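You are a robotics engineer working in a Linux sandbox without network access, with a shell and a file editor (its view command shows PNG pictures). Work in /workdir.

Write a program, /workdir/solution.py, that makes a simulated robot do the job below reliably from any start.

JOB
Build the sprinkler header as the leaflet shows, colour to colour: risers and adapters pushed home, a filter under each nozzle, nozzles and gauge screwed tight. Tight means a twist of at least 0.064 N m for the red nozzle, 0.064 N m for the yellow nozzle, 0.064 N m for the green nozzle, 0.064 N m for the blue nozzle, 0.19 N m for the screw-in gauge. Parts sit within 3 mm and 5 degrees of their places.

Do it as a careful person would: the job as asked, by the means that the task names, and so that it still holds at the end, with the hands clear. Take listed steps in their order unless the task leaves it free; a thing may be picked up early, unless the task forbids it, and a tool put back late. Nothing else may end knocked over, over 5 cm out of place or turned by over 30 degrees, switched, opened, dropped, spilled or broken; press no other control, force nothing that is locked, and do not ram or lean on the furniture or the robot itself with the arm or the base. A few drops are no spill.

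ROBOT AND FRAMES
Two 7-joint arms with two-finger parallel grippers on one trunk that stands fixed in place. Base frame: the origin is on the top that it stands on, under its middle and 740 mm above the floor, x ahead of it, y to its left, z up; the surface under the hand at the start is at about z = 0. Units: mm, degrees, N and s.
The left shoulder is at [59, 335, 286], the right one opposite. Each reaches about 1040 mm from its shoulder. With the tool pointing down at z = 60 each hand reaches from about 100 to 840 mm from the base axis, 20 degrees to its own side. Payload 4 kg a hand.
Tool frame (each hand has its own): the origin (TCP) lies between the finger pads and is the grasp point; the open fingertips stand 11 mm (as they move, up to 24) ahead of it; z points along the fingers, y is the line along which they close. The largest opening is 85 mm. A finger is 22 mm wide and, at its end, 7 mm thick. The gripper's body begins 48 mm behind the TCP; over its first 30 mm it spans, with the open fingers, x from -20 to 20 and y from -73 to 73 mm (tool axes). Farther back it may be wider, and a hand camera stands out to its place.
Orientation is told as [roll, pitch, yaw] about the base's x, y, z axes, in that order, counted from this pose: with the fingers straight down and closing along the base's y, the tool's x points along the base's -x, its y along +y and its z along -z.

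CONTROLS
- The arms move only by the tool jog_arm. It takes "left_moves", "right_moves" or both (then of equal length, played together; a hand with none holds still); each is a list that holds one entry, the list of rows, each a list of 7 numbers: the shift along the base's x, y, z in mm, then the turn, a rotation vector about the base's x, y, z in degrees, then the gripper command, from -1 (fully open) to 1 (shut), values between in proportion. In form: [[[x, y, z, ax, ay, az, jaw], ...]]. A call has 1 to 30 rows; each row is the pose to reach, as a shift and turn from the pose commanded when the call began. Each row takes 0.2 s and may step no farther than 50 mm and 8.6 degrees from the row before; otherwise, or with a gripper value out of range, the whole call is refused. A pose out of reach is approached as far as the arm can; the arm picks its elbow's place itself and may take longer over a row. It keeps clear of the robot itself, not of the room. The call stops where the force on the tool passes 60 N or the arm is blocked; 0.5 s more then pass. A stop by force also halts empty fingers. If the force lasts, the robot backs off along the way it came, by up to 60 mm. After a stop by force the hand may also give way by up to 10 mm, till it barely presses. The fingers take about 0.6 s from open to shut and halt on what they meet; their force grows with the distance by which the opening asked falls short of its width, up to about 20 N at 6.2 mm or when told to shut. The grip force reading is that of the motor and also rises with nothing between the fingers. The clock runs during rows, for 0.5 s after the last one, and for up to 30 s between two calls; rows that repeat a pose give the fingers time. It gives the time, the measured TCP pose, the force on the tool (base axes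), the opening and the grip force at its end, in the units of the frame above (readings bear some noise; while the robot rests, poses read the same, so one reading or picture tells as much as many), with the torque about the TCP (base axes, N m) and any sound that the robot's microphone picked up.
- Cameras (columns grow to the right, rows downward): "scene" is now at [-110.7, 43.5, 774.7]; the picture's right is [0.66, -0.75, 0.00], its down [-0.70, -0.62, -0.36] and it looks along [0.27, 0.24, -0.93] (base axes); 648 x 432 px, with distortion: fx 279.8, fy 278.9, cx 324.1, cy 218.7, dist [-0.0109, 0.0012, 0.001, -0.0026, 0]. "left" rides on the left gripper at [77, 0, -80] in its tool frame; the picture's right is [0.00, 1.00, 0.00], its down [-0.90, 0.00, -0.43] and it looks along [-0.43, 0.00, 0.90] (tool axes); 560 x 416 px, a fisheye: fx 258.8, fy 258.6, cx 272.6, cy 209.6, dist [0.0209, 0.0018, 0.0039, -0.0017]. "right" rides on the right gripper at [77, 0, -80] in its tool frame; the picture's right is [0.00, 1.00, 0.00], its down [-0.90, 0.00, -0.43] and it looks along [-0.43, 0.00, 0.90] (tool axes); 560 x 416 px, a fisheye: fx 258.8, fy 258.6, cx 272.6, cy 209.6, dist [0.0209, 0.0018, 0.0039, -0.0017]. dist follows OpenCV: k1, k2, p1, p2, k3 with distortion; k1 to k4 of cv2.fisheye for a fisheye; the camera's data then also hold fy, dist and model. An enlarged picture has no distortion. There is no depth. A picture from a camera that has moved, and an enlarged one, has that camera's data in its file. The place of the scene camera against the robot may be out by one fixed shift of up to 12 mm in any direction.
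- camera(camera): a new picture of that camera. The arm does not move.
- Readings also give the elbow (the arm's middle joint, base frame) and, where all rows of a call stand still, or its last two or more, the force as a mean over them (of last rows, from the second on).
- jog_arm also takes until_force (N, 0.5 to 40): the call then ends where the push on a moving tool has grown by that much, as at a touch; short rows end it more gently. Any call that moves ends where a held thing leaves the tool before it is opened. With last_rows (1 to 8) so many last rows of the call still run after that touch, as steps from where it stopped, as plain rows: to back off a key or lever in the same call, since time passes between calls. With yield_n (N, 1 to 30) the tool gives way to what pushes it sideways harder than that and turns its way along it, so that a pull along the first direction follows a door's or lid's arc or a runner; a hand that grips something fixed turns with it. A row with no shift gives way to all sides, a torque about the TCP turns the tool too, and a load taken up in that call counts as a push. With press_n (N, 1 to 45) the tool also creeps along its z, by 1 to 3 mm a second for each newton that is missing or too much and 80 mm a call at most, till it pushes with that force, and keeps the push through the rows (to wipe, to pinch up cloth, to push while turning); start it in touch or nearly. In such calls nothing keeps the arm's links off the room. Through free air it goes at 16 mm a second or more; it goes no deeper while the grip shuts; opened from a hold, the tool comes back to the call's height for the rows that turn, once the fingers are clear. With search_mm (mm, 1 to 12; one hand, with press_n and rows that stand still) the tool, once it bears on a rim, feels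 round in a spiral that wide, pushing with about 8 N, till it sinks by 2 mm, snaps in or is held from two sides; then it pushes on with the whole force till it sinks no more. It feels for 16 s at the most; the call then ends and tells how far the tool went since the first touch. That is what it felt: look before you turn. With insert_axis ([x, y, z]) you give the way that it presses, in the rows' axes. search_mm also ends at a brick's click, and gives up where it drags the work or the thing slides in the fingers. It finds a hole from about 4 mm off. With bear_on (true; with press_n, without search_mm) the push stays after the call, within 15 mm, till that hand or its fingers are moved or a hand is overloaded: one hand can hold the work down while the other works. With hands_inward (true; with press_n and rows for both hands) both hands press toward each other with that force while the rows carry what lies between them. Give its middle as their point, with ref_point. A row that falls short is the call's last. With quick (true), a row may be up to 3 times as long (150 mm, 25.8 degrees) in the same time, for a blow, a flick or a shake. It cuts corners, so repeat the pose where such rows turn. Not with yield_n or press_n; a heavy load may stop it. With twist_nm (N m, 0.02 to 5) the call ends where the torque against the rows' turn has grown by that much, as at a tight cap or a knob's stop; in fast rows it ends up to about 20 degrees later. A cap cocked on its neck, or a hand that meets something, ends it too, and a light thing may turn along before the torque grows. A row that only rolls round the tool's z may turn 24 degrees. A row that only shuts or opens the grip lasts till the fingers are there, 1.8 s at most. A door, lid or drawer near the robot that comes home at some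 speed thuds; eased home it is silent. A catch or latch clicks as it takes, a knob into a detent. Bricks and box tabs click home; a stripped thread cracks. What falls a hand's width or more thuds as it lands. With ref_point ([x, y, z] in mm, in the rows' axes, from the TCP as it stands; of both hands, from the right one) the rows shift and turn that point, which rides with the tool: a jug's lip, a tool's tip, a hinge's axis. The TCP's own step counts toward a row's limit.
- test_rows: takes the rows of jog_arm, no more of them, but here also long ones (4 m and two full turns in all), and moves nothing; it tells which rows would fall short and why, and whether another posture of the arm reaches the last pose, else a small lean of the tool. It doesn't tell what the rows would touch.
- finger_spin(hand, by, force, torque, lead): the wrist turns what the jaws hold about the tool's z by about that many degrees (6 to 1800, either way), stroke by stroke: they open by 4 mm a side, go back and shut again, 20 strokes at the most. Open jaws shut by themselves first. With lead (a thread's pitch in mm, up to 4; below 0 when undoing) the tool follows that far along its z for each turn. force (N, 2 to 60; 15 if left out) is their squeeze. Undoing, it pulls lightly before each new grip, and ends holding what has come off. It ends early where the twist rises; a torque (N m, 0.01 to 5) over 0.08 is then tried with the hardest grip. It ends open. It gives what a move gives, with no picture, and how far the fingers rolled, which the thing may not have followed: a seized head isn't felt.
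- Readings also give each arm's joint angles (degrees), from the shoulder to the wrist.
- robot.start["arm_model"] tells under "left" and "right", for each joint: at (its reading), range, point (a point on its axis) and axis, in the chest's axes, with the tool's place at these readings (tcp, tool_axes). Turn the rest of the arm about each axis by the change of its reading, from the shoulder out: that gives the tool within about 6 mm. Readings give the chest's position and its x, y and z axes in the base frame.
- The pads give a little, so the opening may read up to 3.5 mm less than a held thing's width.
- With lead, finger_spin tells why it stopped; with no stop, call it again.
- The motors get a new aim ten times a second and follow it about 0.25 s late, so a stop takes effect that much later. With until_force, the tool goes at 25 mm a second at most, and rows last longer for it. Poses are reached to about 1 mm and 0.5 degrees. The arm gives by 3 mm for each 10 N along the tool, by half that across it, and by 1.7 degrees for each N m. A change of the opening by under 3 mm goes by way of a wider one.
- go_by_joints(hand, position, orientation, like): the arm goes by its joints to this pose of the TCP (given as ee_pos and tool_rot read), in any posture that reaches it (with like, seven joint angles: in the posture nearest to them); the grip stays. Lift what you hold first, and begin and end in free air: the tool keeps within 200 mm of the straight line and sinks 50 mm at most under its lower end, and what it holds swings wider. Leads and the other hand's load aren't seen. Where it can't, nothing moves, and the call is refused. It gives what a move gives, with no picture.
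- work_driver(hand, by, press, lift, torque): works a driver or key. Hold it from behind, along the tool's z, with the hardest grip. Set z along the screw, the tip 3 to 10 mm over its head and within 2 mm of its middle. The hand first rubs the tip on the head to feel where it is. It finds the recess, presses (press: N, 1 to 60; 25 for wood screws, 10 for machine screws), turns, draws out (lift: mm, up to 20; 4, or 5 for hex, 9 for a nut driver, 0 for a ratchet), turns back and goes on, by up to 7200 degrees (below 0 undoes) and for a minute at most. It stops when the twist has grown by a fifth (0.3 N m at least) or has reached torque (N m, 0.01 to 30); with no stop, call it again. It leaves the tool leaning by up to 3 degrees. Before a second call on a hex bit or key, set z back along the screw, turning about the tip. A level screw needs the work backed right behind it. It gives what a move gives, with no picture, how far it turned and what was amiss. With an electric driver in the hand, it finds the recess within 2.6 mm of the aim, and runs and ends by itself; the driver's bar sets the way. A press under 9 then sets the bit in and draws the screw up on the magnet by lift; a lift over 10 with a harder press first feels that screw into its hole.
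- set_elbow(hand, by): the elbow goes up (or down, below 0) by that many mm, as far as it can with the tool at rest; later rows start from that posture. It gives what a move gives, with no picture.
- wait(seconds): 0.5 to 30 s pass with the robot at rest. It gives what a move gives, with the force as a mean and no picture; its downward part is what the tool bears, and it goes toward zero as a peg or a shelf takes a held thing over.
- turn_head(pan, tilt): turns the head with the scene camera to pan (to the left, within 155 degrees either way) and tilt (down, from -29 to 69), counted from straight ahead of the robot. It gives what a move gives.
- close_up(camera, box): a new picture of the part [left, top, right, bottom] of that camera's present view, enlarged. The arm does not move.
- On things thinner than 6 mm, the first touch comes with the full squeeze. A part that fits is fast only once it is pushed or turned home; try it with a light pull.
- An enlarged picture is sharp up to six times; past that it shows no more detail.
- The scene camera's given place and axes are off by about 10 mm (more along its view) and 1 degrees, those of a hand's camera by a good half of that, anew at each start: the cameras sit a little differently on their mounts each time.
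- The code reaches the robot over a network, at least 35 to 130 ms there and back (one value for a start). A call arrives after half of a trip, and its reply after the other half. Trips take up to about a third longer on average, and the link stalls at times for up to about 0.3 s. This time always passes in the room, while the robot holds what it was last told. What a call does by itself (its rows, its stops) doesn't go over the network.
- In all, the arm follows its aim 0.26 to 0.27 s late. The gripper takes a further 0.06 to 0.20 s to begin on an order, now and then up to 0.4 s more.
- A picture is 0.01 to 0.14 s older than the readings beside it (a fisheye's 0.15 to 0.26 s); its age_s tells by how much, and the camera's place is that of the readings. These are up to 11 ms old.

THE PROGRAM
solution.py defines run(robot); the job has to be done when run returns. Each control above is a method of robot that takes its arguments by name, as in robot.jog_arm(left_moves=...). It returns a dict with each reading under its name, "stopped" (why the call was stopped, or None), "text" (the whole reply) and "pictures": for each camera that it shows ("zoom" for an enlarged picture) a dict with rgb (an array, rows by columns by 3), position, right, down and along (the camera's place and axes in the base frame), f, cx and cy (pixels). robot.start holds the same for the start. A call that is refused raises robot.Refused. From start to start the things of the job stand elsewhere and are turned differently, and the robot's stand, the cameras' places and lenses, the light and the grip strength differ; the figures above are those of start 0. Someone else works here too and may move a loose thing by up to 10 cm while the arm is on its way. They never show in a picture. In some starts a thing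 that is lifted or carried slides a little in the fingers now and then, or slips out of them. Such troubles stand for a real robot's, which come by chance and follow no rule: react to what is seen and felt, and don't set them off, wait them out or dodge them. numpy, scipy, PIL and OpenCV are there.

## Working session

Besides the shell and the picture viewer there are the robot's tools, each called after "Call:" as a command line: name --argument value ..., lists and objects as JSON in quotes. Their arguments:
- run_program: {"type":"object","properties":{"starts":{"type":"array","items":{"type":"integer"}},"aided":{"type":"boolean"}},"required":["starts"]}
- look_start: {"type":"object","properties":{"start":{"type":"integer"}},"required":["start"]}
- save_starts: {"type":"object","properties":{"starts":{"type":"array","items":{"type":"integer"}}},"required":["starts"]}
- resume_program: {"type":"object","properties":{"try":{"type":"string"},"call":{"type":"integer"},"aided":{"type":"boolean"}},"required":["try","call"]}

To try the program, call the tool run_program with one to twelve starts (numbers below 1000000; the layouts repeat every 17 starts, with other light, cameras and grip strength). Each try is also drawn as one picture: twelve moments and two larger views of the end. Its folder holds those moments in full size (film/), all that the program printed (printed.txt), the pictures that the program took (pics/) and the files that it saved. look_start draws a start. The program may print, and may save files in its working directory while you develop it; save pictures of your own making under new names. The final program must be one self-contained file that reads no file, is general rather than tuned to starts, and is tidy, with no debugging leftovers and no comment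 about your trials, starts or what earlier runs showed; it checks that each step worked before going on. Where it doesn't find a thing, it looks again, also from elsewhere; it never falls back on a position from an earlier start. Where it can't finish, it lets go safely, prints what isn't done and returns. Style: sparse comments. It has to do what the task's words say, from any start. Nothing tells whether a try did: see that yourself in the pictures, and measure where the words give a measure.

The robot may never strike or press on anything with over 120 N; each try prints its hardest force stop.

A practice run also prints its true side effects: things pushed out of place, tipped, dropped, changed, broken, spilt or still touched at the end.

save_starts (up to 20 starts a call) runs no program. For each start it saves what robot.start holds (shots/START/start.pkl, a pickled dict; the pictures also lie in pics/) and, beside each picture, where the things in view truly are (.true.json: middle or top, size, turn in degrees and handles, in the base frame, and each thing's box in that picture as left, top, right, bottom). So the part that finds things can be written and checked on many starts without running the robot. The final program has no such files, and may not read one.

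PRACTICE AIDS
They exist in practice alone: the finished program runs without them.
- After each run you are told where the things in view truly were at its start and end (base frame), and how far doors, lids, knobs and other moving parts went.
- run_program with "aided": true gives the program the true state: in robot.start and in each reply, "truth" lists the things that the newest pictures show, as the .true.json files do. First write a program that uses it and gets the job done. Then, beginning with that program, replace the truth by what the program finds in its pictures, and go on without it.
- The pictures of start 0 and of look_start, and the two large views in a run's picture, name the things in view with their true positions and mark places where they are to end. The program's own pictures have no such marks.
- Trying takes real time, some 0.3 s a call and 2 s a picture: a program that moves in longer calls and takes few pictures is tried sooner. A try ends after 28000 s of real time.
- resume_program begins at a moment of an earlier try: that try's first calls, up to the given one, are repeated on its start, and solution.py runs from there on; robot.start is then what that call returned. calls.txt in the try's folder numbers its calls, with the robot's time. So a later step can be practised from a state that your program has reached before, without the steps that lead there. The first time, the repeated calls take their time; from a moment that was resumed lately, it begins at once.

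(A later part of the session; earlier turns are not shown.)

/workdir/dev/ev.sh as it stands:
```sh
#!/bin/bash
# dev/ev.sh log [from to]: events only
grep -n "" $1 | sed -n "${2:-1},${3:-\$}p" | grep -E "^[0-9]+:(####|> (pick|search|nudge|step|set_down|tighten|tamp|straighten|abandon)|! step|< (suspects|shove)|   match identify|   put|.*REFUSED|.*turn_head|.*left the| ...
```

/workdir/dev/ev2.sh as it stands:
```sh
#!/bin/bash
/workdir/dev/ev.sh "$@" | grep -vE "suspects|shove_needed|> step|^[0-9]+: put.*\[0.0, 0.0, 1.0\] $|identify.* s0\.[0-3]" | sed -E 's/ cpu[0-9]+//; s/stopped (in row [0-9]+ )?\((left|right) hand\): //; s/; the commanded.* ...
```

```bash
cd /workdir; echo ==== 4;  W=140 dev/ev2.sh runs/028_start4/log.txt 100 | head -70; tail -3 runs/028_start4/log.txt | cut -c1-200; echo ==== 12;  W=140 dev/ev2.sh runs/028_start12/log.txt 100 | head -70;  tail -3 runs/028_start12/log.txt | cut -c1-200; ls -la runs/028_start4 runs/028_start12
```

```text
==== 4
119:> pick Plan(68 right red adapter lean0 sp14 at[259.4 347.4 43. ] to[209.9 149.6 0. ])
129: match identify M([266.3 347. 0. ] e0.55 p0.48 r0.76 s0.63)
142:> set_down right [[209.9 149.6 0. ] [0. 0. 1.]]
155: put red adapter [209.9 149.6 0. ] [0.0, 0.0, 1.0] from [266.3 347. 0. ]
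166:> pick Plan(13 right red nozzle lean0 sp14 at[255.5 214.9 31.3] to[169.9 89.6 0. ])
173: put red nozzle [246.1 145.2 0. ] [0.0, 0.0, 1.0] from [255.5 214.9 0. ]
181:> pick Plan(65 right yellow nozzle lean-20 sp14 at[168.1 306. 33.6] to[109.9 189.6 0. ])
202:> set_down right [[109.9 189.6 0. ] [0. 0. 1.]]
218: put yellow nozzle [109.9 189.6 0. ] [0.0, 0.0, 1.0] from [163.7 307.8 -0. ]
229:> pick Plan(44 left gauge lean0 sp14 at[244.8 25.3 67. ] to[299.7 469.6 55.5])
253:#### DROP gauge [246.4 26.5 75.6]
257:! step: forced drop
262:> search gauge
269: match identify M([244.5 25.7 22. ] e0.80 p0.96 r0.78 s1.54)
272:> pick Plan(22 left gauge lean0 sp14 at[244.5 25.7 67. ] to[299.7 469.6 55.5])
321:> pick Plan(14 left red riser lean0 sp14 at[252.3 602.2 71. ] to[299.8 399.6 47.5])
367:> pick Plan(11 left yellow riser lean0 sp14 at[313.8 661.5 89. ] to[299.9 329.6 47.5])
413:> pick Plan(14 left green riser lean0 sp14 at[253.9 663.4 107. ] to[299.9 259.6 47.5])
459:> pick Plan(14 left blue riser lean0 sp14 at[312.1 601.5 125. ] to[300. 189.6 47.5])
508:> pick Plan(37 left red adapter lean-10 sp14 at[212.1 149.1 44.6] to[299.8 399.6 97.5])
515: put red nozzle [245.5 137.9 0. ] [0.0, 0.0, 1.0] from [246.1 145.2 0. ]
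532:#### DROP red adapter [211.4 150.9 51.1]
536:! step: forced drop
541:> search red adapter
548: match identify M([246.5 133.4 48. ] ax[0.0, 0.0, -1.0] e0.50 p0.80 r0.00 s0.79)
553: match identify M([250.2 145.4 48. ] ax[0.0, 0.0, -1.0] e0.34 p0.74 r0.00 s0.50)
559: match identify M([215.1 147.6 0. ] e0.61 p0.92 r0.69 s1.20)
562:> pick Plan(43 left red adapter lean-4 sp14 at[216.1 147.1 43.7] to[299.8 399.6 97.5])
605:> tamp red adapter 1
624:> pick Plan(88 left yellow adapter lean-20 sp14 at[344.3 274.5 45.3] to[299.9 329.6 115.5])
672:> pick Plan(73 left green adapter lean-30 sp14 at[126.5 419.9 45.4] to[299.9 259.6 133.5])
718:> tamp green adapter 3
737:> pick Plan(87 right blue adapter lean10 sp14 at[224.1 405.3 44.6] to[300. 189.6 151.5])
762:#### DROP blue adapter [225.2 405.7 73.8]
766:! step: forced drop
771:> search blue adapter
1151:! step: the blue adapter is nowhere to be seen
1155:> search blue adapter
1529:! step: the blue adapter is nowhere to be seen
1533:> search blue adapter
1907:! step: the blue adapter is nowhere to be seen
1911:> search blue adapter
2282:! step: the blue adapter is nowhere to be seen
2284:#### FAILED ('adapter', 'blue', 4)
2288:> pick Plan(36 left filter lean0 sp14 at[210.1 -21.4 58. ] to[299.8 399.6 124.5])
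> prepare filter 1 cpu1099 rss478
< prepare Plan(36 left filter lean0 sp14 f[ 0.  0. 46.] at[210.1 -21.4  58. ] to[299.8 399.6 124.5] ax[0.0, 0.0, 1.0])
> pick Plan(36 left filter lean0 sp14 f[ 0.  0. 46.] at[210.1 -21.4  58. ] to[299.8 399.6 124.5] ax[0.0, 0.0, 1.0]) cpu1100 rss478
==== 12
101: put red adapter [197.2 449.5 0. ] [0.0, 0.0, 1.0] from [157.8 414. 0. ]
102: put blue adapter [147. 343.4 0. ] [0.0, 0.0, 1.0] from [147.6 348.1 0. ]
108:> pick Plan(66 left red adapter lean-20 sp14 at[202.6 448.1 45.3] to[280.1 640. 0. ])
127:> set_down left [[280.1 640. 0. ] [0. 0. 1.]]
143: put red adapter [280.1 640. 0. ] [0.0, 0.0, 1.0] from [197. 449.5 0. ]
148:> pick Plan(84 right yellow adapter lean0 sp14 at[211.6 321.3 43. ] to[160.1 160. 0. ])
171:> set_down right [[160.1 160. 0. ] [0. 0. 1.]]
186: put yellow adapter [160.1 160. 0. ] [0.0, 0.0, 1.0] from [218.2 323.5 0. ]
193:> pick Plan(98 right blue adapter lean-30 sp14 at[155.9 345.5 45.4] to[80.1 140. 0. ])
212:> set_down right [[80.1 140. 0. ] [0. 0. 1.]]
227: put blue adapter [80.1 140. 0. ] [0.0, 0.0, 1.0] from [147.2 347.1 0. ]
232:> pick Plan(99 left red nozzle lean0 sp14 at[283.5 149.4 31.3] to[240.1 720. 0. ])
258:> set_down left [[240.1 720. 0. ] [0. 0. 1.]]
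274: put red nozzle [240.1 720. 0. ] [0.0, 0.0, 1.0] from [277.3 149.8 0. ]
279:> pick Plan(133 right yellow nozzle lean10 sp14 at[204. 249.6 32.9] to[20.1 200. 0. ])
284: 191 go_by_joints REFUSED it found no way there; nothing moved [204. 249.6 191.1] [0. 10. -175.] [81.1 42.5 0. 66.1 10.4 69.3 -79.6]
290:> pick Plan(157 right yellow nozzle lean-20 sp14 at[202.2 245.5 33.6] to[160.1 260. 0. ])
310:> set_down right [[160.1 260. 0. ] [0. 0. 1.]]
313: 209 go_by_joints REFUSED it found no way there; nothing moved [171.8 256.7 405.2] [0. -19.9 165. ] [69.1 47.9 0. 18.1 -21.8 114.5 -93.2
315: 210 go_by_joints REFUSED it found no way there; nothing moved [167.8 250.5 300.2] [0. -19.9 130. ] [70.6 31.6 0. 68.2 -18.1 70.7 -116.1
327: put yellow nozzle [160.1 260. 0. ] [0.0, 0.0, 1.0] from [214.4 251.8 -0. ]
330:> pick Plan(111 left yellow nozzle lean-30 sp14 at[162.2 252. 33.7] to[140.1 720. 0. ])
353:> set_down left [[140.1 720. 0. ] [0. 0. 1.]]
369: put yellow nozzle [140.1 720. 0. ] [0.0, 0.0, 1.0] from [160.6 260.6 0. ]
380:> pick Plan(77 left gauge lean-4 sp14 at[212.4 -44.2 67.7] to[250.2 420. 55.5])
404:#### DROP gauge [250.2 368.5 122.3]
408:! step: forced drop
413:> search gauge
420: match identify M([354.9 314. 5.3] ax[-0.65, 0.48, 0.59] e0.66 p0.94 r0.79 s1.37)
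421: put gauge [354.9 314. 5.3] [-0.65, 0.48, 0.59] 
422:> pick Plan(163 right gauge lean54 sp14 at[332.7 330.2 29.3] to[20.1 200. 0. ])
441:> set_down right [[20.1 200. 0. ] [0. 0. 1.]]
443: 287 t680 r jog_ [0. 0. 40. 0. 0. 0. 1.] -> [333.9 331.5 79.6] [0. 0. -36.] F [-0.4 0.9 2.6] gap 0.3 q th
444:! hover: the right arm stopped on its way (the held thing left the tool
445:! set_down: the right arm stopped on its way (the held thing left the tool
446:! prepare: the right arm stopped on its way (the held thing left the tool
447:! step: the right arm stopped on its way (the held thing left the tool
452:> search gauge
831:! step: the gauge is nowhere to be seen
835:> search gauge
1209:! step: the gauge is nowhere to be seen
1213:> search gauge
1582:! step: the gauge is nowhere to be seen
1584:#### FAILED ('gauge', None, 0)
1588:> pick Plan(65 left red riser lean-10 sp14 at[94. 571.9 72.6] to[250.1 350. 47.5])
> prepare red riser 1 cpu1009 rss427
< prepare Plan(65 left red riser lean-10 sp14 f[ 8.   0.  62.1] at[ 94.  571.9  72.6] to[250.1 350.   47.5] ax[0.0, 0.0, 1.0])
> pick Plan(65 left red riser lean-10 sp14 f[ 8.   0.  62.1] at[ 94.  571.9  72.6] to[250.1 350.   47.5] ax[0.0, 0.0, 1.0]) cpu1009 rss427
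runs/028_start12:
total 280
drwxr-xr-x  4 agent agent   4096 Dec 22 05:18 .
drwxr-xr-x 81 agent agent   4096 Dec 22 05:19 ..
drwxr-xr-x  2 agent agent  20480 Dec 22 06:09 .link
-rw-r--r--  1 agent agent 128669 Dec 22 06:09 log.txt
drwxr-xr-x  2 agent agent  12288 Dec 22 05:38 pics
-rw-r--r--  1 agent agent    417 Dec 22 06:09 printed.txt
-rw-r--r--  1 agent agent 104928 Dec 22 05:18 solution.py

runs/028_start4:
total 356
drwxr-xr-x  4 agent agent   4096 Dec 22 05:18 .
drwxr-xr-x 81 agent agent   4096 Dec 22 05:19 ..
drwxr-xr-x  2 agent agent  32768 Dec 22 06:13 .link
-rw-r--r--  1 agent agent 189082 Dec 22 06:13 log.txt
drwxr-xr-x  2 agent agent  12288 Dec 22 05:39 pics
-rw-r--r--  1 agent agent    302 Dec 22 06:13 printed.txt
-rw-r--r--  1 agent agent 104928 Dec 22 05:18 solution.py
```

```bash
cd /workdir; sed -n 755,780p runs/028_start4/log.txt | cut -c1-210; sed -n 772,1150p runs/028_start4/log.txt | cut -c1-12 | sort | uniq -c; sed -n 436,460p runs/028_start12/log.txt | cut -c1-210
```

```text
  479 t825 r jog_ [ 0.6 -0.2  0.9  0.   0.   0.   0. ]  -> [224.8 404.5  45.1] [   0.   10. -125.] F [ 1.3 -0.3 -0.8] gap 41.2 q   
  480 t826 r jog_ [0. 0. 0. 0. 0. 0. 1.]  -> [224.8 404.4  44.9] [   0.   10. -125.] F [-0.9 -0.2 -0.5] gap 26.4 q   
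  481 close_up right [[[227.0, 407.0, 24.0], -128.0, 0]]
   seen Hold([-4.7 -0.  44.8] lean10.0) -> [M([226.5 407.   -0. ] ax[-0.0, 0.0, 1.0] e0.49 p0.86 r0.71 s1.03) Hold([-4.7 -0.1 44.8] lean10.0)]
  482 t828 r jog_ [ 0.  0. 25.  0.  0.  0.  1.]  -> [224.1 405.2  70.5] [   0.   10. -125.] F [-0.3 -0.2 -0.3] gap 26.4 q   
> fit right 4 cpu237 rss478
  483 t830 r jog_ [ 0.   0.  47.5  0.   0.   0.   1. ]  -> [223.5 403.1 118.7] [   0.   10. -125.] F [ 0.4 -0.7  0.7] gap 26.4 q   
#### DROP blue adapter [225.2 405.7  73.8]
  484 t831 r jog_ [ 1.8  0.8 -0.7  0.   0.   0.  -0.3]  -> [225.2 404.3 117.3] [   0.   10. -125.] F [0.1 0.5 0.6] gap 56.5 q   
  485 t832 r jog_ [0. 0. 0. 0. 0. 0. 1.]  -> [225.3 404.3 117.5] [   0.   10. -125.] F [ 0.4 -0.2  0.3] gap 0.0 q   
! fit: forced drop
! step: forced drop
> recover cpu237 rss478
  486 t833 r jog_ [0.  0.  0.  0.  0.  0.  0.7]  -> [225.3 404.3 117.4] [   0.   10. -125.] F [0.4 0.1 0.1] gap 14.0 q   
> step adapter blue 4 cpu237 rss478
> prepare blue adapter 4 cpu237 rss478
> search blue adapter cpu237 rss478
! travel no clear way for the right arm [234.5 376.9 202. ] [72.8 55.2  0.  39.3 -8.3 72.9 33.8]
! travel no clear way for the right arm [246.4 332.4 187.8] [ 66.2  41.9   0.   75.3 -27.9  42.1  56.3]
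! travel no clear way for the right arm [248.1 330.6 186.8] [  68.9   45.7    0.    63.2  -14.2   55.5 -137.5]
! travel no clear way for the right arm [226.4 329.9 187.8] [ 71.8  38.4   0.   82.2 -17.2  31.8  30.7]
> park right <<run_path>.Blocks object at 0x7fab9c922040> cpu242 rss478
! travel no clear way for the right arm [ 320. -520.  400.] [ -36.2    1.     0.    88.4    0.    90.5 -103.8]
! park: no clear way for the right arm
> park right <<run_path>.Blocks object at 0x7fab9c922040> cpu243 rss478
! travel no clear way for the right arm [ 320. -520.  400.] [ -36.2    1.     0.    88.4    0.    90.5 -103.8]
    100 ! park: no c
      1 ! prepare: t
      1 ! search: th
    177 ! travel no 
    100 > park right
  283 t674 r jog_ [ 0.1  0.7  0.3  0.   0.   0.  -0.3]  -> [333.  330.1  29.5] [  0.   0. -36.] F [-0.4 -0.2  0.3] gap 57.2 q   
  284 t676 r jog_ [0. 0. 0. 0. 0. 0. 1.]  -> [332.9 330.   29.5] [  0.   0. -36.] F [-0.1  0.2  0.2] gap 42.6 q   
  285 close_up right 
   seen Hold([-27.4  -0.   24. ] lean54.3) -> [M([355.1 313.6   5.3] ax[-0.65, 0.48, 0.59] e0.67 p0.73 r0.58 s0.97) Hold([-27.7  -0.2  24. ] lean54.3)]
  286 t678 r jog_ [ 0.  0. 25.  0.  0.  0.  1.]  -> [333.5 330.5  55.6] [  0.   0. -36.] F [ 0.  -0.1 -0.8] gap 42.4 q   
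> set_down right [[ 20.1 200.    0. ] [0. 0. 1.]] cpu302 rss427
> hover right [[ 20.1 200.    0. ] [0. 0. 1.]] 0.00 None cpu302 rss427
  287 t680 r jog_ [ 0.  0. 40.  0.  0.  0.  1.]  -> [333.9 331.5  79.6] [  0.   0. -36.] F [-0.4  0.9  2.6] gap 0.3 q  stopped in row 2 (right hand): the held thing left the tool; the commanded pose is now the 
! hover: the right arm stopped on its way (stopped in row 2 (right hand): the held thing left the tool; the commanded pose is now the measured one)
! set_down: the right arm stopped on its way (stopped in row 2 (right hand): the held thing left the tool; the commanded pose is now the measured one)
! prepare: the right arm stopped on its way (stopped in row 2 (right hand): the held thing left the tool; the commanded pose is now the measured one)
! step: the right arm stopped on its way (stopped in row 2 (right hand): the held thing left the tool; the commanded pose is now the measured one)
> recover cpu302 rss427
  288 t681 r jog_ [0.  0.  0.  0.  0.  0.  0.7]  -> [332.9 329.5  76.4] [ -0.   0. -36.] F [-0.2 -0.2  0.2] gap 14.0 q   
> step gauge None 0 cpu302 rss427
> prepare gauge 0 cpu302 rss427
> search gauge cpu302 rss427
! travel no clear way for the right arm [364.6 285.2 201.9] [ 58.8  49.5   0.   51.2 -11.5  69.2  49.3]
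! travel no clear way for the right arm [348.4 284.9 201.9] [63.5 45.   0.  60.2 -3.4 60.1 12.8]
! travel no clear way for the right arm [309.1 303.1 198.1] [ 72.3  53.4   0.   42.9   8.6  78.5 121.3]
! travel no clear way for the right arm [334.3 292.8 201.9] [ 69.   45.9   0.   58.4   6.8  62.1 -26.4]
> park right <<run_path>.Blocks object at 0x7f90e9aad6a0> cpu308 rss427
! travel no clear way for the right arm [ 320. -520.  400.] [-36.1   1.    0.   88.4  -0.   90.5 -23.9]
! park: no clear way for the right arm
> park right <<run_path>.Blocks object at 0x7f90e9aad6a0> cpu309 rss427
```

```bash
cd /workdir; ls dev dev/src; wc -l dev/src/*.py; cat dev/build.sh
```

```text
dev:
bot.py
brief.sh
build.sh
cam.py
data.py
drops.py
edit.py
ev.sh
ev2.sh
exp1.py
fixes.pkl
last.sh
layouts.pkl
lytest.py
manifolds.pkl
mont.py
offline.py
plantest.py
shots.py
src
src_025
tail.py
x.sh

dev/src:
00_head.py
10_camera.py
20_vision.py
25_parts.py
30_arm.py
40_plan.py
45_bench.py
50_job.py
   62 dev/src/00_head.py
  118 dev/src/10_camera.py
  236 dev/src/20_vision.py
  321 dev/src/25_parts.py
  258 dev/src/30_arm.py
  158 dev/src/40_plan.py
  172 dev/src/45_bench.py
  634 dev/src/50_job.py
 1959 total
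#!/bin/bash
# dev/build.sh [extra files...] -> solution.py
cd /workdir; cat dev/src/*.py "$@" > solution.py; python3 -m py_compile solution.py
```

```bash
cd /workdir; cat dev/src/00_head.py dev/src/10_camera.py dev/src/30_arm.py
```

```text
"""Builds the sprinkler header: gauge, risers, adapters, filters, nozzles.

Lengths are in mm, angles in degrees, forces in N, all in the base frame unless named otherwise.
"""
import itertools
from contextlib import suppress
from dataclasses import dataclass, field, replace
from functools import cached_property, lru_cache

import cv2
import numpy as np
from scipy.optimize import least_squares
from scipy.spatial.transform import Rotation

UP = np.array([0.0, 0.0, 1.0])


class Trouble(Exception):
    """A step did not go as planned."""


class NoWay(Trouble):
    """An arm has no way to a pose."""


def unit(v):
    return v / (np.linalg.norm(v, axis=-1, keepdims=True) + 1e-12)


def heading(degrees):
    return np.array([np.cos(np.radians(degrees)), np.sin(np.radians(degrees)), 0.0])


def at_height(point, z):
    return np.array([point[0], point[1], z], float)


def turn(rotvec):
    return Rotation.from_rotvec(rotvec, degrees=True).as_matrix()


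def angle_between(a, b):
    return np.degrees(np.arccos(np.clip(np.dot(unit(a), unit(b)), -1, 1)))


def bearing_of(v):
    return np.degrees(np.arctan2(v[1], v[0]))


def columns(rows):
    return [np.array(column) for column in zip(*rows)]


def capsule_gaps(points, a, b, radius):
    """Distances from each point to the surface of each capsule."""
    d = b - a
    along, length = points @ d.T - (a * d).sum(1), (d * d).sum(1) + 1e-9
    t = np.clip(along / length, 0, 1)
    squares = (points * points).sum(1)[:, None] - 2 * points @ a.T + (a * a).sum(1) - t * (2 * along - t * length)
    return np.sqrt(np.maximum(squares, 0)) - radius


# ---------------------------------------------------------------- cameras

BENCH_COLOUR = np.float32([128, 160, 132])
# hue, its spread, range of saturation, range of value
PAINTS = {
    'red': (0, 14, (0.42, 2), (0.2, 9)),
    'yellow': (50, 11, (0.5, 2), (0.3, 9)),
    'green': (132, 28, (0.42, 2), (0.2, 9)),
    'blue': (215, 20, (0.42, 2), (0.25, 9)),
    'black': (0, 200, (-1, 0.5), (-1, 0.4)),
    'white': (0, 200, (-1, 0.13), (0.5, 9)),
    'grey': (0, 200, (-1, 0.17), (0.25, 9)),
    'brass': (38, 14, (0.4, 2), (0.25, 9)),
    'wood': (37, 14, (0.26, 0.62), (0.2, 9)),
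    'bench': (125, 35, (0.12, 0.4), (0.35, 9)),
}


class View:
    """A picture with its camera's geometry; an enlarged one names the `whole` view that it is part of."""

    def __init__(self, picture, fix=np.zeros(6), whole=None):
        self.rgb = np.asarray(picture['rgb'])
        self.size = np.array(self.rgb.shape[1::-1])
        self.focal = np.array([picture['f'], picture.get('fy', picture['f'])])
        self.centre = np.array([picture['cx'], picture['cy']]) - 0.5
        self.fisheye = picture.get('model') == 'fisheye'
        self.dist = np.array(picture.get('dist', np.zeros(5)), float)
        self.given_axes = Rotation.from_matrix(
            np.array([picture[k] for k in ('right', 'down', 'along')]).T).as_matrix()
        self.whole = whole or self
        self.mount = whole.mount if whole else (np.array(picture['position']), self.given_axes)
        self.edge_maps = {}
        self.correct(fix)

    def correct(self, fix):
        """Allows for the camera's mounting error: a shift and a turn in its own axes."""
        position, axes = self.mount
        self.fix = fix
        self.eye = position + axes @ fix[:3]
        self.axes = turn(axes @ fix[3:]) @ self.given_axes

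    def project(self, points):
        q, k = (np.asarray(points, float) - self.eye) @ self.axes, self.dist
        if self.fisheye:
            r = np.hypot(q[..., 0], q[..., 1]) + 1e-9
            t = np.arctan2(r, q[..., 2])
            m = q[..., :2] * (t * np.polyval([*k[3::-1], 1], t * t) / r)[..., None]
        else:
            x, y = np.moveaxis(np.clip(q[..., :2] / np.maximum(q[..., 2:], 1e-3), -3, 3), -1, 0)
            r2 = x * x + y * y
            g = 1 + r2 * (k[0] + r2 * k[1])
            m = np.stack([x * g + 2 * k[2] * x * y + k[3] * (r2 + 2 * x * x),
                          y * g + 2 * k[3] * x * y + k[2] * (r2 + 2 * y * y)], -1)
        return m * self.focal + self.centre

    def ray(self, pixels):
        m = (np.asarray(pixels, float) - self.centre) / self.focal
        if self.fisheye:
            t = r = np.linalg.norm(m, axis=-1, keepdims=True) + 1e-9
            for _ in range(8):
                t = r / np.polyval([*self.dist[3::-1], 1], t * t)
            q = np.concatenate([m * np.sin(t) / r, np.cos(t)], -1)
        else:
            m = cv2.undistortPoints(m.reshape(-1, 1, 2), np.eye(3), self.dist).reshape(m.shape)
            q = unit(np.concatenate([m, np.ones_like(m[..., :1])], -1))
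        return q @ self.axes.T

    def on_plane(self, pixels, z):
        d = self.ray(pixels)
        return self.eye + d * ((z - self.eye[2]) / np.minimum(d[..., 2:], -1e-3))

    def pixels_per_mm(self, point):
        return self.focal[0] / np.linalg.norm(point - self.eye)

    def shows(self, points, margin=4):
        uv = self.project(points)
        inside = ((uv > margin) & (uv < self.size - margin)).all(-1)
        return inside & (unit(points - self.eye) @ self.axes[:, 2] > 0.47)

    def edges(self, point, grain):
        """Edge direction as a doubled angle, and the slope of brightness; both level off towards one."""
        blur = float(np.clip(round(2 * grain * self.pixels_per_mm(point)) / 2, 0.9, 10 * grain))
        if blur not in self.edge_maps:
            image = cv2.GaussianBlur(np.sqrt(self.rgb.astype(np.float32) + 8), (0, 0), blur)
            gx, gy = (cv2.Scharr(image, -1, *order, scale=blur / 29) for order in ((1, 0), (0, 1)))
            xx, yy, xy = (gx * gx).sum(2), (gy * gy).sum(2), (gx * gy).sum(2)
            size = np.sqrt(xx + yy) + 1e-6
            slope = np.dstack([gx.mean(2), gy.mean(2)])
            self.edge_maps[blur] = (np.dstack([xx - yy, 2 * xy]) / (size * (size + 0.25))[..., None],
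                                    slope / (np.linalg.norm(slope, axis=2, keepdims=True) + 0.25))
        return self.edge_maps[blur]

    @cached_property
    def paints(self):
        """For each paint, how well each pixel agrees with it; the bench serves to balance the colours."""
        image = self.rgb.astype(np.float32)
        pixels = image[::4, ::4].reshape(-1, 3)
        red, green, blue = pixels.T
        bench = pixels[(green > 1.07 * red) & (green > 1.02 * blue) & (green < 1.9 * red) & (green > 60) & (green < 235)]
        if len(bench) > 200:
            image *= BENCH_COLOUR / np.median(bench, 0)
        hue, saturation, value = cv2.split(cv2.cvtColor(image / 255, cv2.COLOR_RGB2HSV))

        def within(x, low, high, soft):
            return np.clip(np.minimum(x - low, high - x) / soft + 0.5, 0, 1)

        return {name: within((hue - h + 180) % 360, 180 - spread, 180 + spread, 8)
                * within(saturation, *s, 0.08) * within(value, *v, 0.1)
                for name, (h, spread, s, v) in PAINTS.items()}


def lookup(image, pixels):
    """The image's values at an array of pixels; zero outside it."""
    flat = pixels.astype(np.float32).reshape(-1, pixels.shape[-2], 2)
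    return cv2.remap(image, flat, None, cv2.INTER_LINEAR).reshape(pixels.shape[:-1] + image.shape[2:])


# ---------------------------------------------------------------- arms

FLIP = np.diag([-1.0, 1.0, -1.0])
UPPER_ARM, FOREARM, WRIST_TO_TCP, LINK_RADIUS = 420.8, 314.3, 309.5, 48.0
FULL_GAP = 85.0


def tool_axes(yaw, tilt=0.0):
    """Fingers down and closing level; a tilt over zero leans the wrist away from the camera's side."""
    angles = np.stack(np.broadcast_arrays(yaw, tilt), -1)
    return Rotation.from_euler('ZY', angles, degrees=True).as_matrix() @ FLIP


def fingertip(axes):
    """The lowest point of the shut fingers, in the tool frame."""
    return np.array([HALF_PAD * np.sign(-axes[2, 0]) * (abs(axes[2, 0]) > 0.1), 0, FINGERTIP])


def box_points(*ranges):
    grid = np.array(list(itertools.product(
        *(np.linspace(a, b, int(abs(b - a) / 14) + 2) for a, b in ranges))))
    sides = ((grid == grid.min(0)) | (grid == grid.max(0))).sum(1)
    return grid[(sides >= 2) | (grid[:, 2] == grid[:, 2].max())]


@lru_cache(maxsize=64)
def hand_points(gap):
    """Points on the outline of the gripper, its camera and the wrist, in the tool frame."""
    half = gap / 2
    knuckle = 64 + 9 * gap / FULL_GAP
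    finger = [box_points((-11, 11), (half, half + 8), (FINGERTIP, 16)),
              box_points((-11, 11), (half, half + 14), (15, -20))]
    finger += [box_points((-18, 18), (half, np.interp(z, (20, 60), (half + 16, knuckle))), (-z, -z - 1))
               for z in (22, 34, 46)]
    finger = np.vstack(finger)
    wrist = [at_height(r * heading(a), -z) for z, r in [(80, 38), (100, 38), *((z, 47) for z in range(120, 320, 25))]
             for a in range(0, 360, 20)]
    return np.vstack([finger, finger * [1, -1, 1], wrist,
                      box_points((-20, 20), (-knuckle, knuckle), (-56, -90)),
                      box_points((-20, 20), (-40, 40), (-47, -48)),
                      box_points((30, 97), (-22, 22), (-76, -115)),
                      box_points((30, 78), (-46, 46), (-122, -174)),
                      box_points((-30, -53), (-25, 25), (-78, -122))])


class Arm:
    def __init__(self, rig, side):
        self.rig, self.side = rig, side
        self.mirror = np.array([1.0, 1.0 if side == 'left' else -1.0, 1.0])
        self.model = {k: np.array(v) for k, v in rig.robot.start['arm_model'][side].items()}
        self.chest = np.array(rig.state['chest position'])
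        self.shoulder = at_height(self.model['point'][0], 0) + self.chest
        self.aim = self.position, self.axes
        self.opening = FULL_GAP
        self.load = None
        self.fix = np.zeros(6)
        self.rest = None
        self.parked = False
        self.goal, self.shunned, self.barred = None, [], []
        self.lens = rig.robot.camera(camera=side)['pictures'][side]
        self.camera_at = (self.lens['position'] - self.position) @ self.axes
        self.camera_axes = self.axes.T @ View(self.lens).axes

    def reading(self, name):
        return np.array(self.rig.state[f'{self.side}_{name}'], float)

    @property
    def position(self):
        return self.reading('ee_pos')

    @property
    def axes(self):
        return Rotation.from_euler('xyz', self.reading('tool_rot'), degrees=True).as_matrix() @ FLIP

    @property
    def joints(self):
        return self.reading('joint angles')

    @property
    def gap(self):
        return float(self.reading('finger_gap'))

    @property
    def foot(self):
        return self.position + self.axes @ self.load.foot

    @property
    def holding(self):
        return self.load is not None and self.load.fits(self.gap)

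    def solve(self, position, axes):
        """Elbow-up joint angles for one pose or many, and by how much they stay within their working range."""
        tool = (axes * self.mirror * self.mirror[:, None]).reshape(-1, 3, 3)
        w = (position - self.shoulder) * self.mirror - WRIST_TO_TCP * tool[:, :, 2]
        span = np.linalg.norm(w, axis=1)
        bend = np.arccos(np.clip((span ** 2 - UPPER_ARM ** 2 - FOREARM ** 2) / (2 * UPPER_ARM * FOREARM), -1, 1))
        swing = np.arctan2(w[:, 1], w[:, 0])
        lean = np.arccos(w[:, 2] / span) - np.arctan2(FOREARM * np.sin(bend), UPPER_ARM + FOREARM * np.cos(bend))
        forearm = Rotation.from_euler('ZY', np.c_[swing, lean + bend]).as_matrix()
        m = forearm.transpose(0, 2, 1) @ tool
        q = np.degrees(np.c_[-swing, lean, 0 * lean, bend, np.arctan2(m[:, 1, 2], m[:, 0, 2]),
                             np.arccos(np.clip(m[:, 2, 2], -1, 1)), np.arctan2(-m[:, 2, 1], m[:, 2, 0])])
        low, high = self.model['range'].T
        margin = np.minimum(q - low - [30, 3, 0, 14, 35, 127, 9], high - q - [30, 3, 0, 0, 35, 2, 9]).min(1)
        return (q, margin) if np.ndim(axes) == 3 else (q[0], margin[0])

    def ceiling(self, position, axes):
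        """How high the tool can go straight up from a pose."""
        levels = np.arange(position[2], max(position[2], 540) + 1, 5)
        q, _ = self.solve(at_height(position, 0) + np.outer(levels, UP), np.tile(axes, (len(levels), 1, 1)))
        low, high = self.model['range'].T
        beyond = (q[:, 3] < low[3] + 12) | (q[:, 3] > high[3]) | (q[:, 5] > high[5] - 1)
        return levels[np.argmax(np.r_[beyond[1:], True])]

    def forward(self, joints):
        """TCP, tool axes and the places of shoulder, elbow and wrist at these joint angles."""
        m = self.model
        spin, shift, places = np.eye(3), self.chest, []
        for point, step in zip(m['point'], turn(m['axis'] * (joints - m['at'])[:, None])):
            places.append(spin @ point + shift)
            spin, shift = spin @ step, shift + spin @ (point - step @ point)
        return spin @ m['tcp'] + shift, spin @ m['tool_axes'].T, places[1::2]

    def outline(self):
        points = hand_points(self.opening or self.gap)
        return points if self.load is None else np.vstack([points, self.load.outline()])

    def capsules(self, joints=None):
        tcp, axes, (shoulder, elbow, wrist) = self.forward(self.joints if joints is None else joints)
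        return [(at_height(self.shoulder, 0), self.shoulder, LINK_RADIUS), (shoulder, elbow, LINK_RADIUS + 4),
                (elbow, wrist, LINK_RADIUS), (wrist, tcp, LINK_RADIUS),
                (tcp - 130 * axes[:, 2], tcp - 70 * axes[:, 2], 100.0)]

    def jog(self, rows, **options):
        """Runs rows of shift and turn; gives why they ended early, if they did."""
        jaw = 1 - 2 * self.opening / FULL_GAP
        moves = [[[*map(float, row), float(jaw)] for row in rows]]
        reply = self.rig.call('jog_arm', **{f'{self.side}_moves': moves}, **options)
        stop = reply['stopped'] or ('out of reach' if 'out of reach' in reply['text'] else None)
        if stop or 'press_n' in options:
            self.aim = self.position, self.axes
        else:
            self.aim = self.aim[0] + rows[-1][:3], turn(rows[-1][3:]) @ self.aim[1]
        return stop

    def slide(self, position, axes=None, step=30.0, settle=2, **options):
        shift = position - self.aim[0]
        spin = np.zeros(3) if axes is None else Rotation.from_matrix(axes @ self.aim[1].T).as_rotvec(degrees=True)
        count = int(max(min(np.linalg.norm(shift) / step, 27), np.linalg.norm(spin) / 8)) + 1
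        parts = [*np.linspace(0, 1, count + 1)[1:], *[1] * settle]
        return self.jog([np.r_[shift, spin] * p for p in parts], **options)

    def move(self, position, axes=None, **options):
        stop = self.slide(position, axes, **options)
        if stop:
            raise Trouble(f'the {self.side} arm stopped on its way ({stop})')

    def trim(self, position, point=np.zeros(3)):
        """Makes up for the arm's own error, till a point of the tool frame is at the position."""
        for _ in range(3):
            miss = position - self.position - self.axes @ point
            if np.linalg.norm(miss * [1, 1, 0.6]) > 0.45:
                self.move(self.aim[0] + miss, settle=1)

    def press(self, depth, force):
        """Goes straight down till the push has grown by the force; gives whether it has."""
        return bool(self.slide(self.aim[0] - depth * UP, step=2, until_force=force))

    def spin(self, degrees, torque):
        """Gives why the turning ended early, if it did, and how far the fingers rolled."""
        reply = self.rig.call('finger_spin', hand=self.side, by=degrees, force=30, torque=torque,
                              lead=float(np.sign(degrees)) * (LEAD + 0.5))
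        self.aim, self.opening = (self.position, self.axes), self.gap
        return reply['stopped'], abs(reply.get('fingers rolled', 0.0))

    def resists(self, torque):
        """Whether what is between the fingers withstands a slow clockwise twist of this size."""
        self.grip(0)
        return 'torque' in (self.jog([np.r_[0, 0, 0, -angle * UP] for angle in range(2, 21, 2)], twist_nm=torque) or '')

    def grip(self, opening):
        self.opening = float(np.clip(opening, 0, FULL_GAP))
        self.jog([np.zeros(6)])

    def swing(self, position, axes):
        angles = Rotation.from_matrix(axes @ FLIP).as_euler('xyz', degrees=True)
        self.parked = False
        try:
            reply = self.rig.call('go_by_joints', hand=self.side, position=position.tolist(),
                                  orientation=angles.tolist(), like=self.solve(position, axes)[0].tolist())
        except self.rig.robot.Refused as refusal:
            raise NoWay(f'the {self.side} arm cannot go there ({refusal})')
        self.aim = self.position, self.axes
        if reply['stopped'] or np.linalg.norm(self.position - position) > 5:
            raise Trouble(f'the {self.side} arm did not arrive ({reply["stopped"]})')

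    def view(self, picture):
        return View({**picture, 'position': self.position + self.axes @ self.camera_at}, self.fix)

    def picture(self):
        return self.view(self.rig.robot.camera(camera=self.side)['pictures'][self.side])

    def close_up(self, point, radius):
        right, down, along = (self.axes @ self.camera_axes).T
        whole = self.view({**self.lens, 'right': right, 'down': down, 'along': along})
        return self.rig.close_up(self.side, whole, point, radius)

    def view_load(self):
        shape = self.load.part.shape
        return self.close_up(self.foot + self.axes @ self.load.axis * shape.length / 2, shape.length / 2 + 20)


class Rig:
    def __init__(self, robot):
        self.robot = robot
        self.state = robot.start
        self.arms = [Arm(self, side) for side in ('left', 'right')]
        self.pan = self.state['head pan, tilt'][0]
        self.posts = np.array([0 * UP] + [at_height(arm.shoulder, 0) for arm in self.arms])

    @property
    def mast(self):
        ahead = heading(self.pan)
        return [(0 * UP, 10 * UP, 50.0), (80 * UP, 80 * UP + 55 * ahead, 36.0), (80 * UP, 780 * UP - 60 * ahead, 45.0)]

    def hides(self, eye, point):
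        """Whether the robot itself is in the line of sight."""
        links = self.mast + [capsule for arm in self.arms for capsule in arm.capsules()[:3]]
        hands = np.vstack([arm.position + points[points[:, 2] > -50] @ arm.axes.T
                           for arm in self.arms for points in [hand_points(round(arm.gap))]])
        return min(capsule_gaps(np.linspace(eye, point, 60), *columns(links)).min(),
                   capsule_gaps(hands, eye[None], point[None], 6.0).min()) < 0

    def turn_head(self, pan):
        self.pan = float(pan)
        self.call('turn_head', pan=self.pan, tilt=60)

    def call(self, control, **arguments):
        self.state = getattr(self.robot, control)(**arguments)
        return self.state

    def heard(self, sound):
        return sound in str(self.state.get('heard'))

    def other(self, arm):
        return self.arms[arm is self.arms[0]]

    def scene(self):
        return View(self.robot.camera(camera='scene')['pictures']['scene'])

    def close_up(self, camera, whole, point, radius):
        """An enlarged picture of the ball round the point; `whole` is the camera's present view."""
        half = int(np.clip(whole.focal[0] * radius / np.linalg.norm(point - whole.eye), 47, 150))
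        corner = np.clip(whole.project(point) - half, 0, whole.size - 2 * half).astype(int)
        zoom = self.robot.close_up(camera=camera, box=[*corner.tolist(), *(corner + 2 * half).tolist()])
        return View(zoom['pictures']['zoom'], whole.fix, whole)
```

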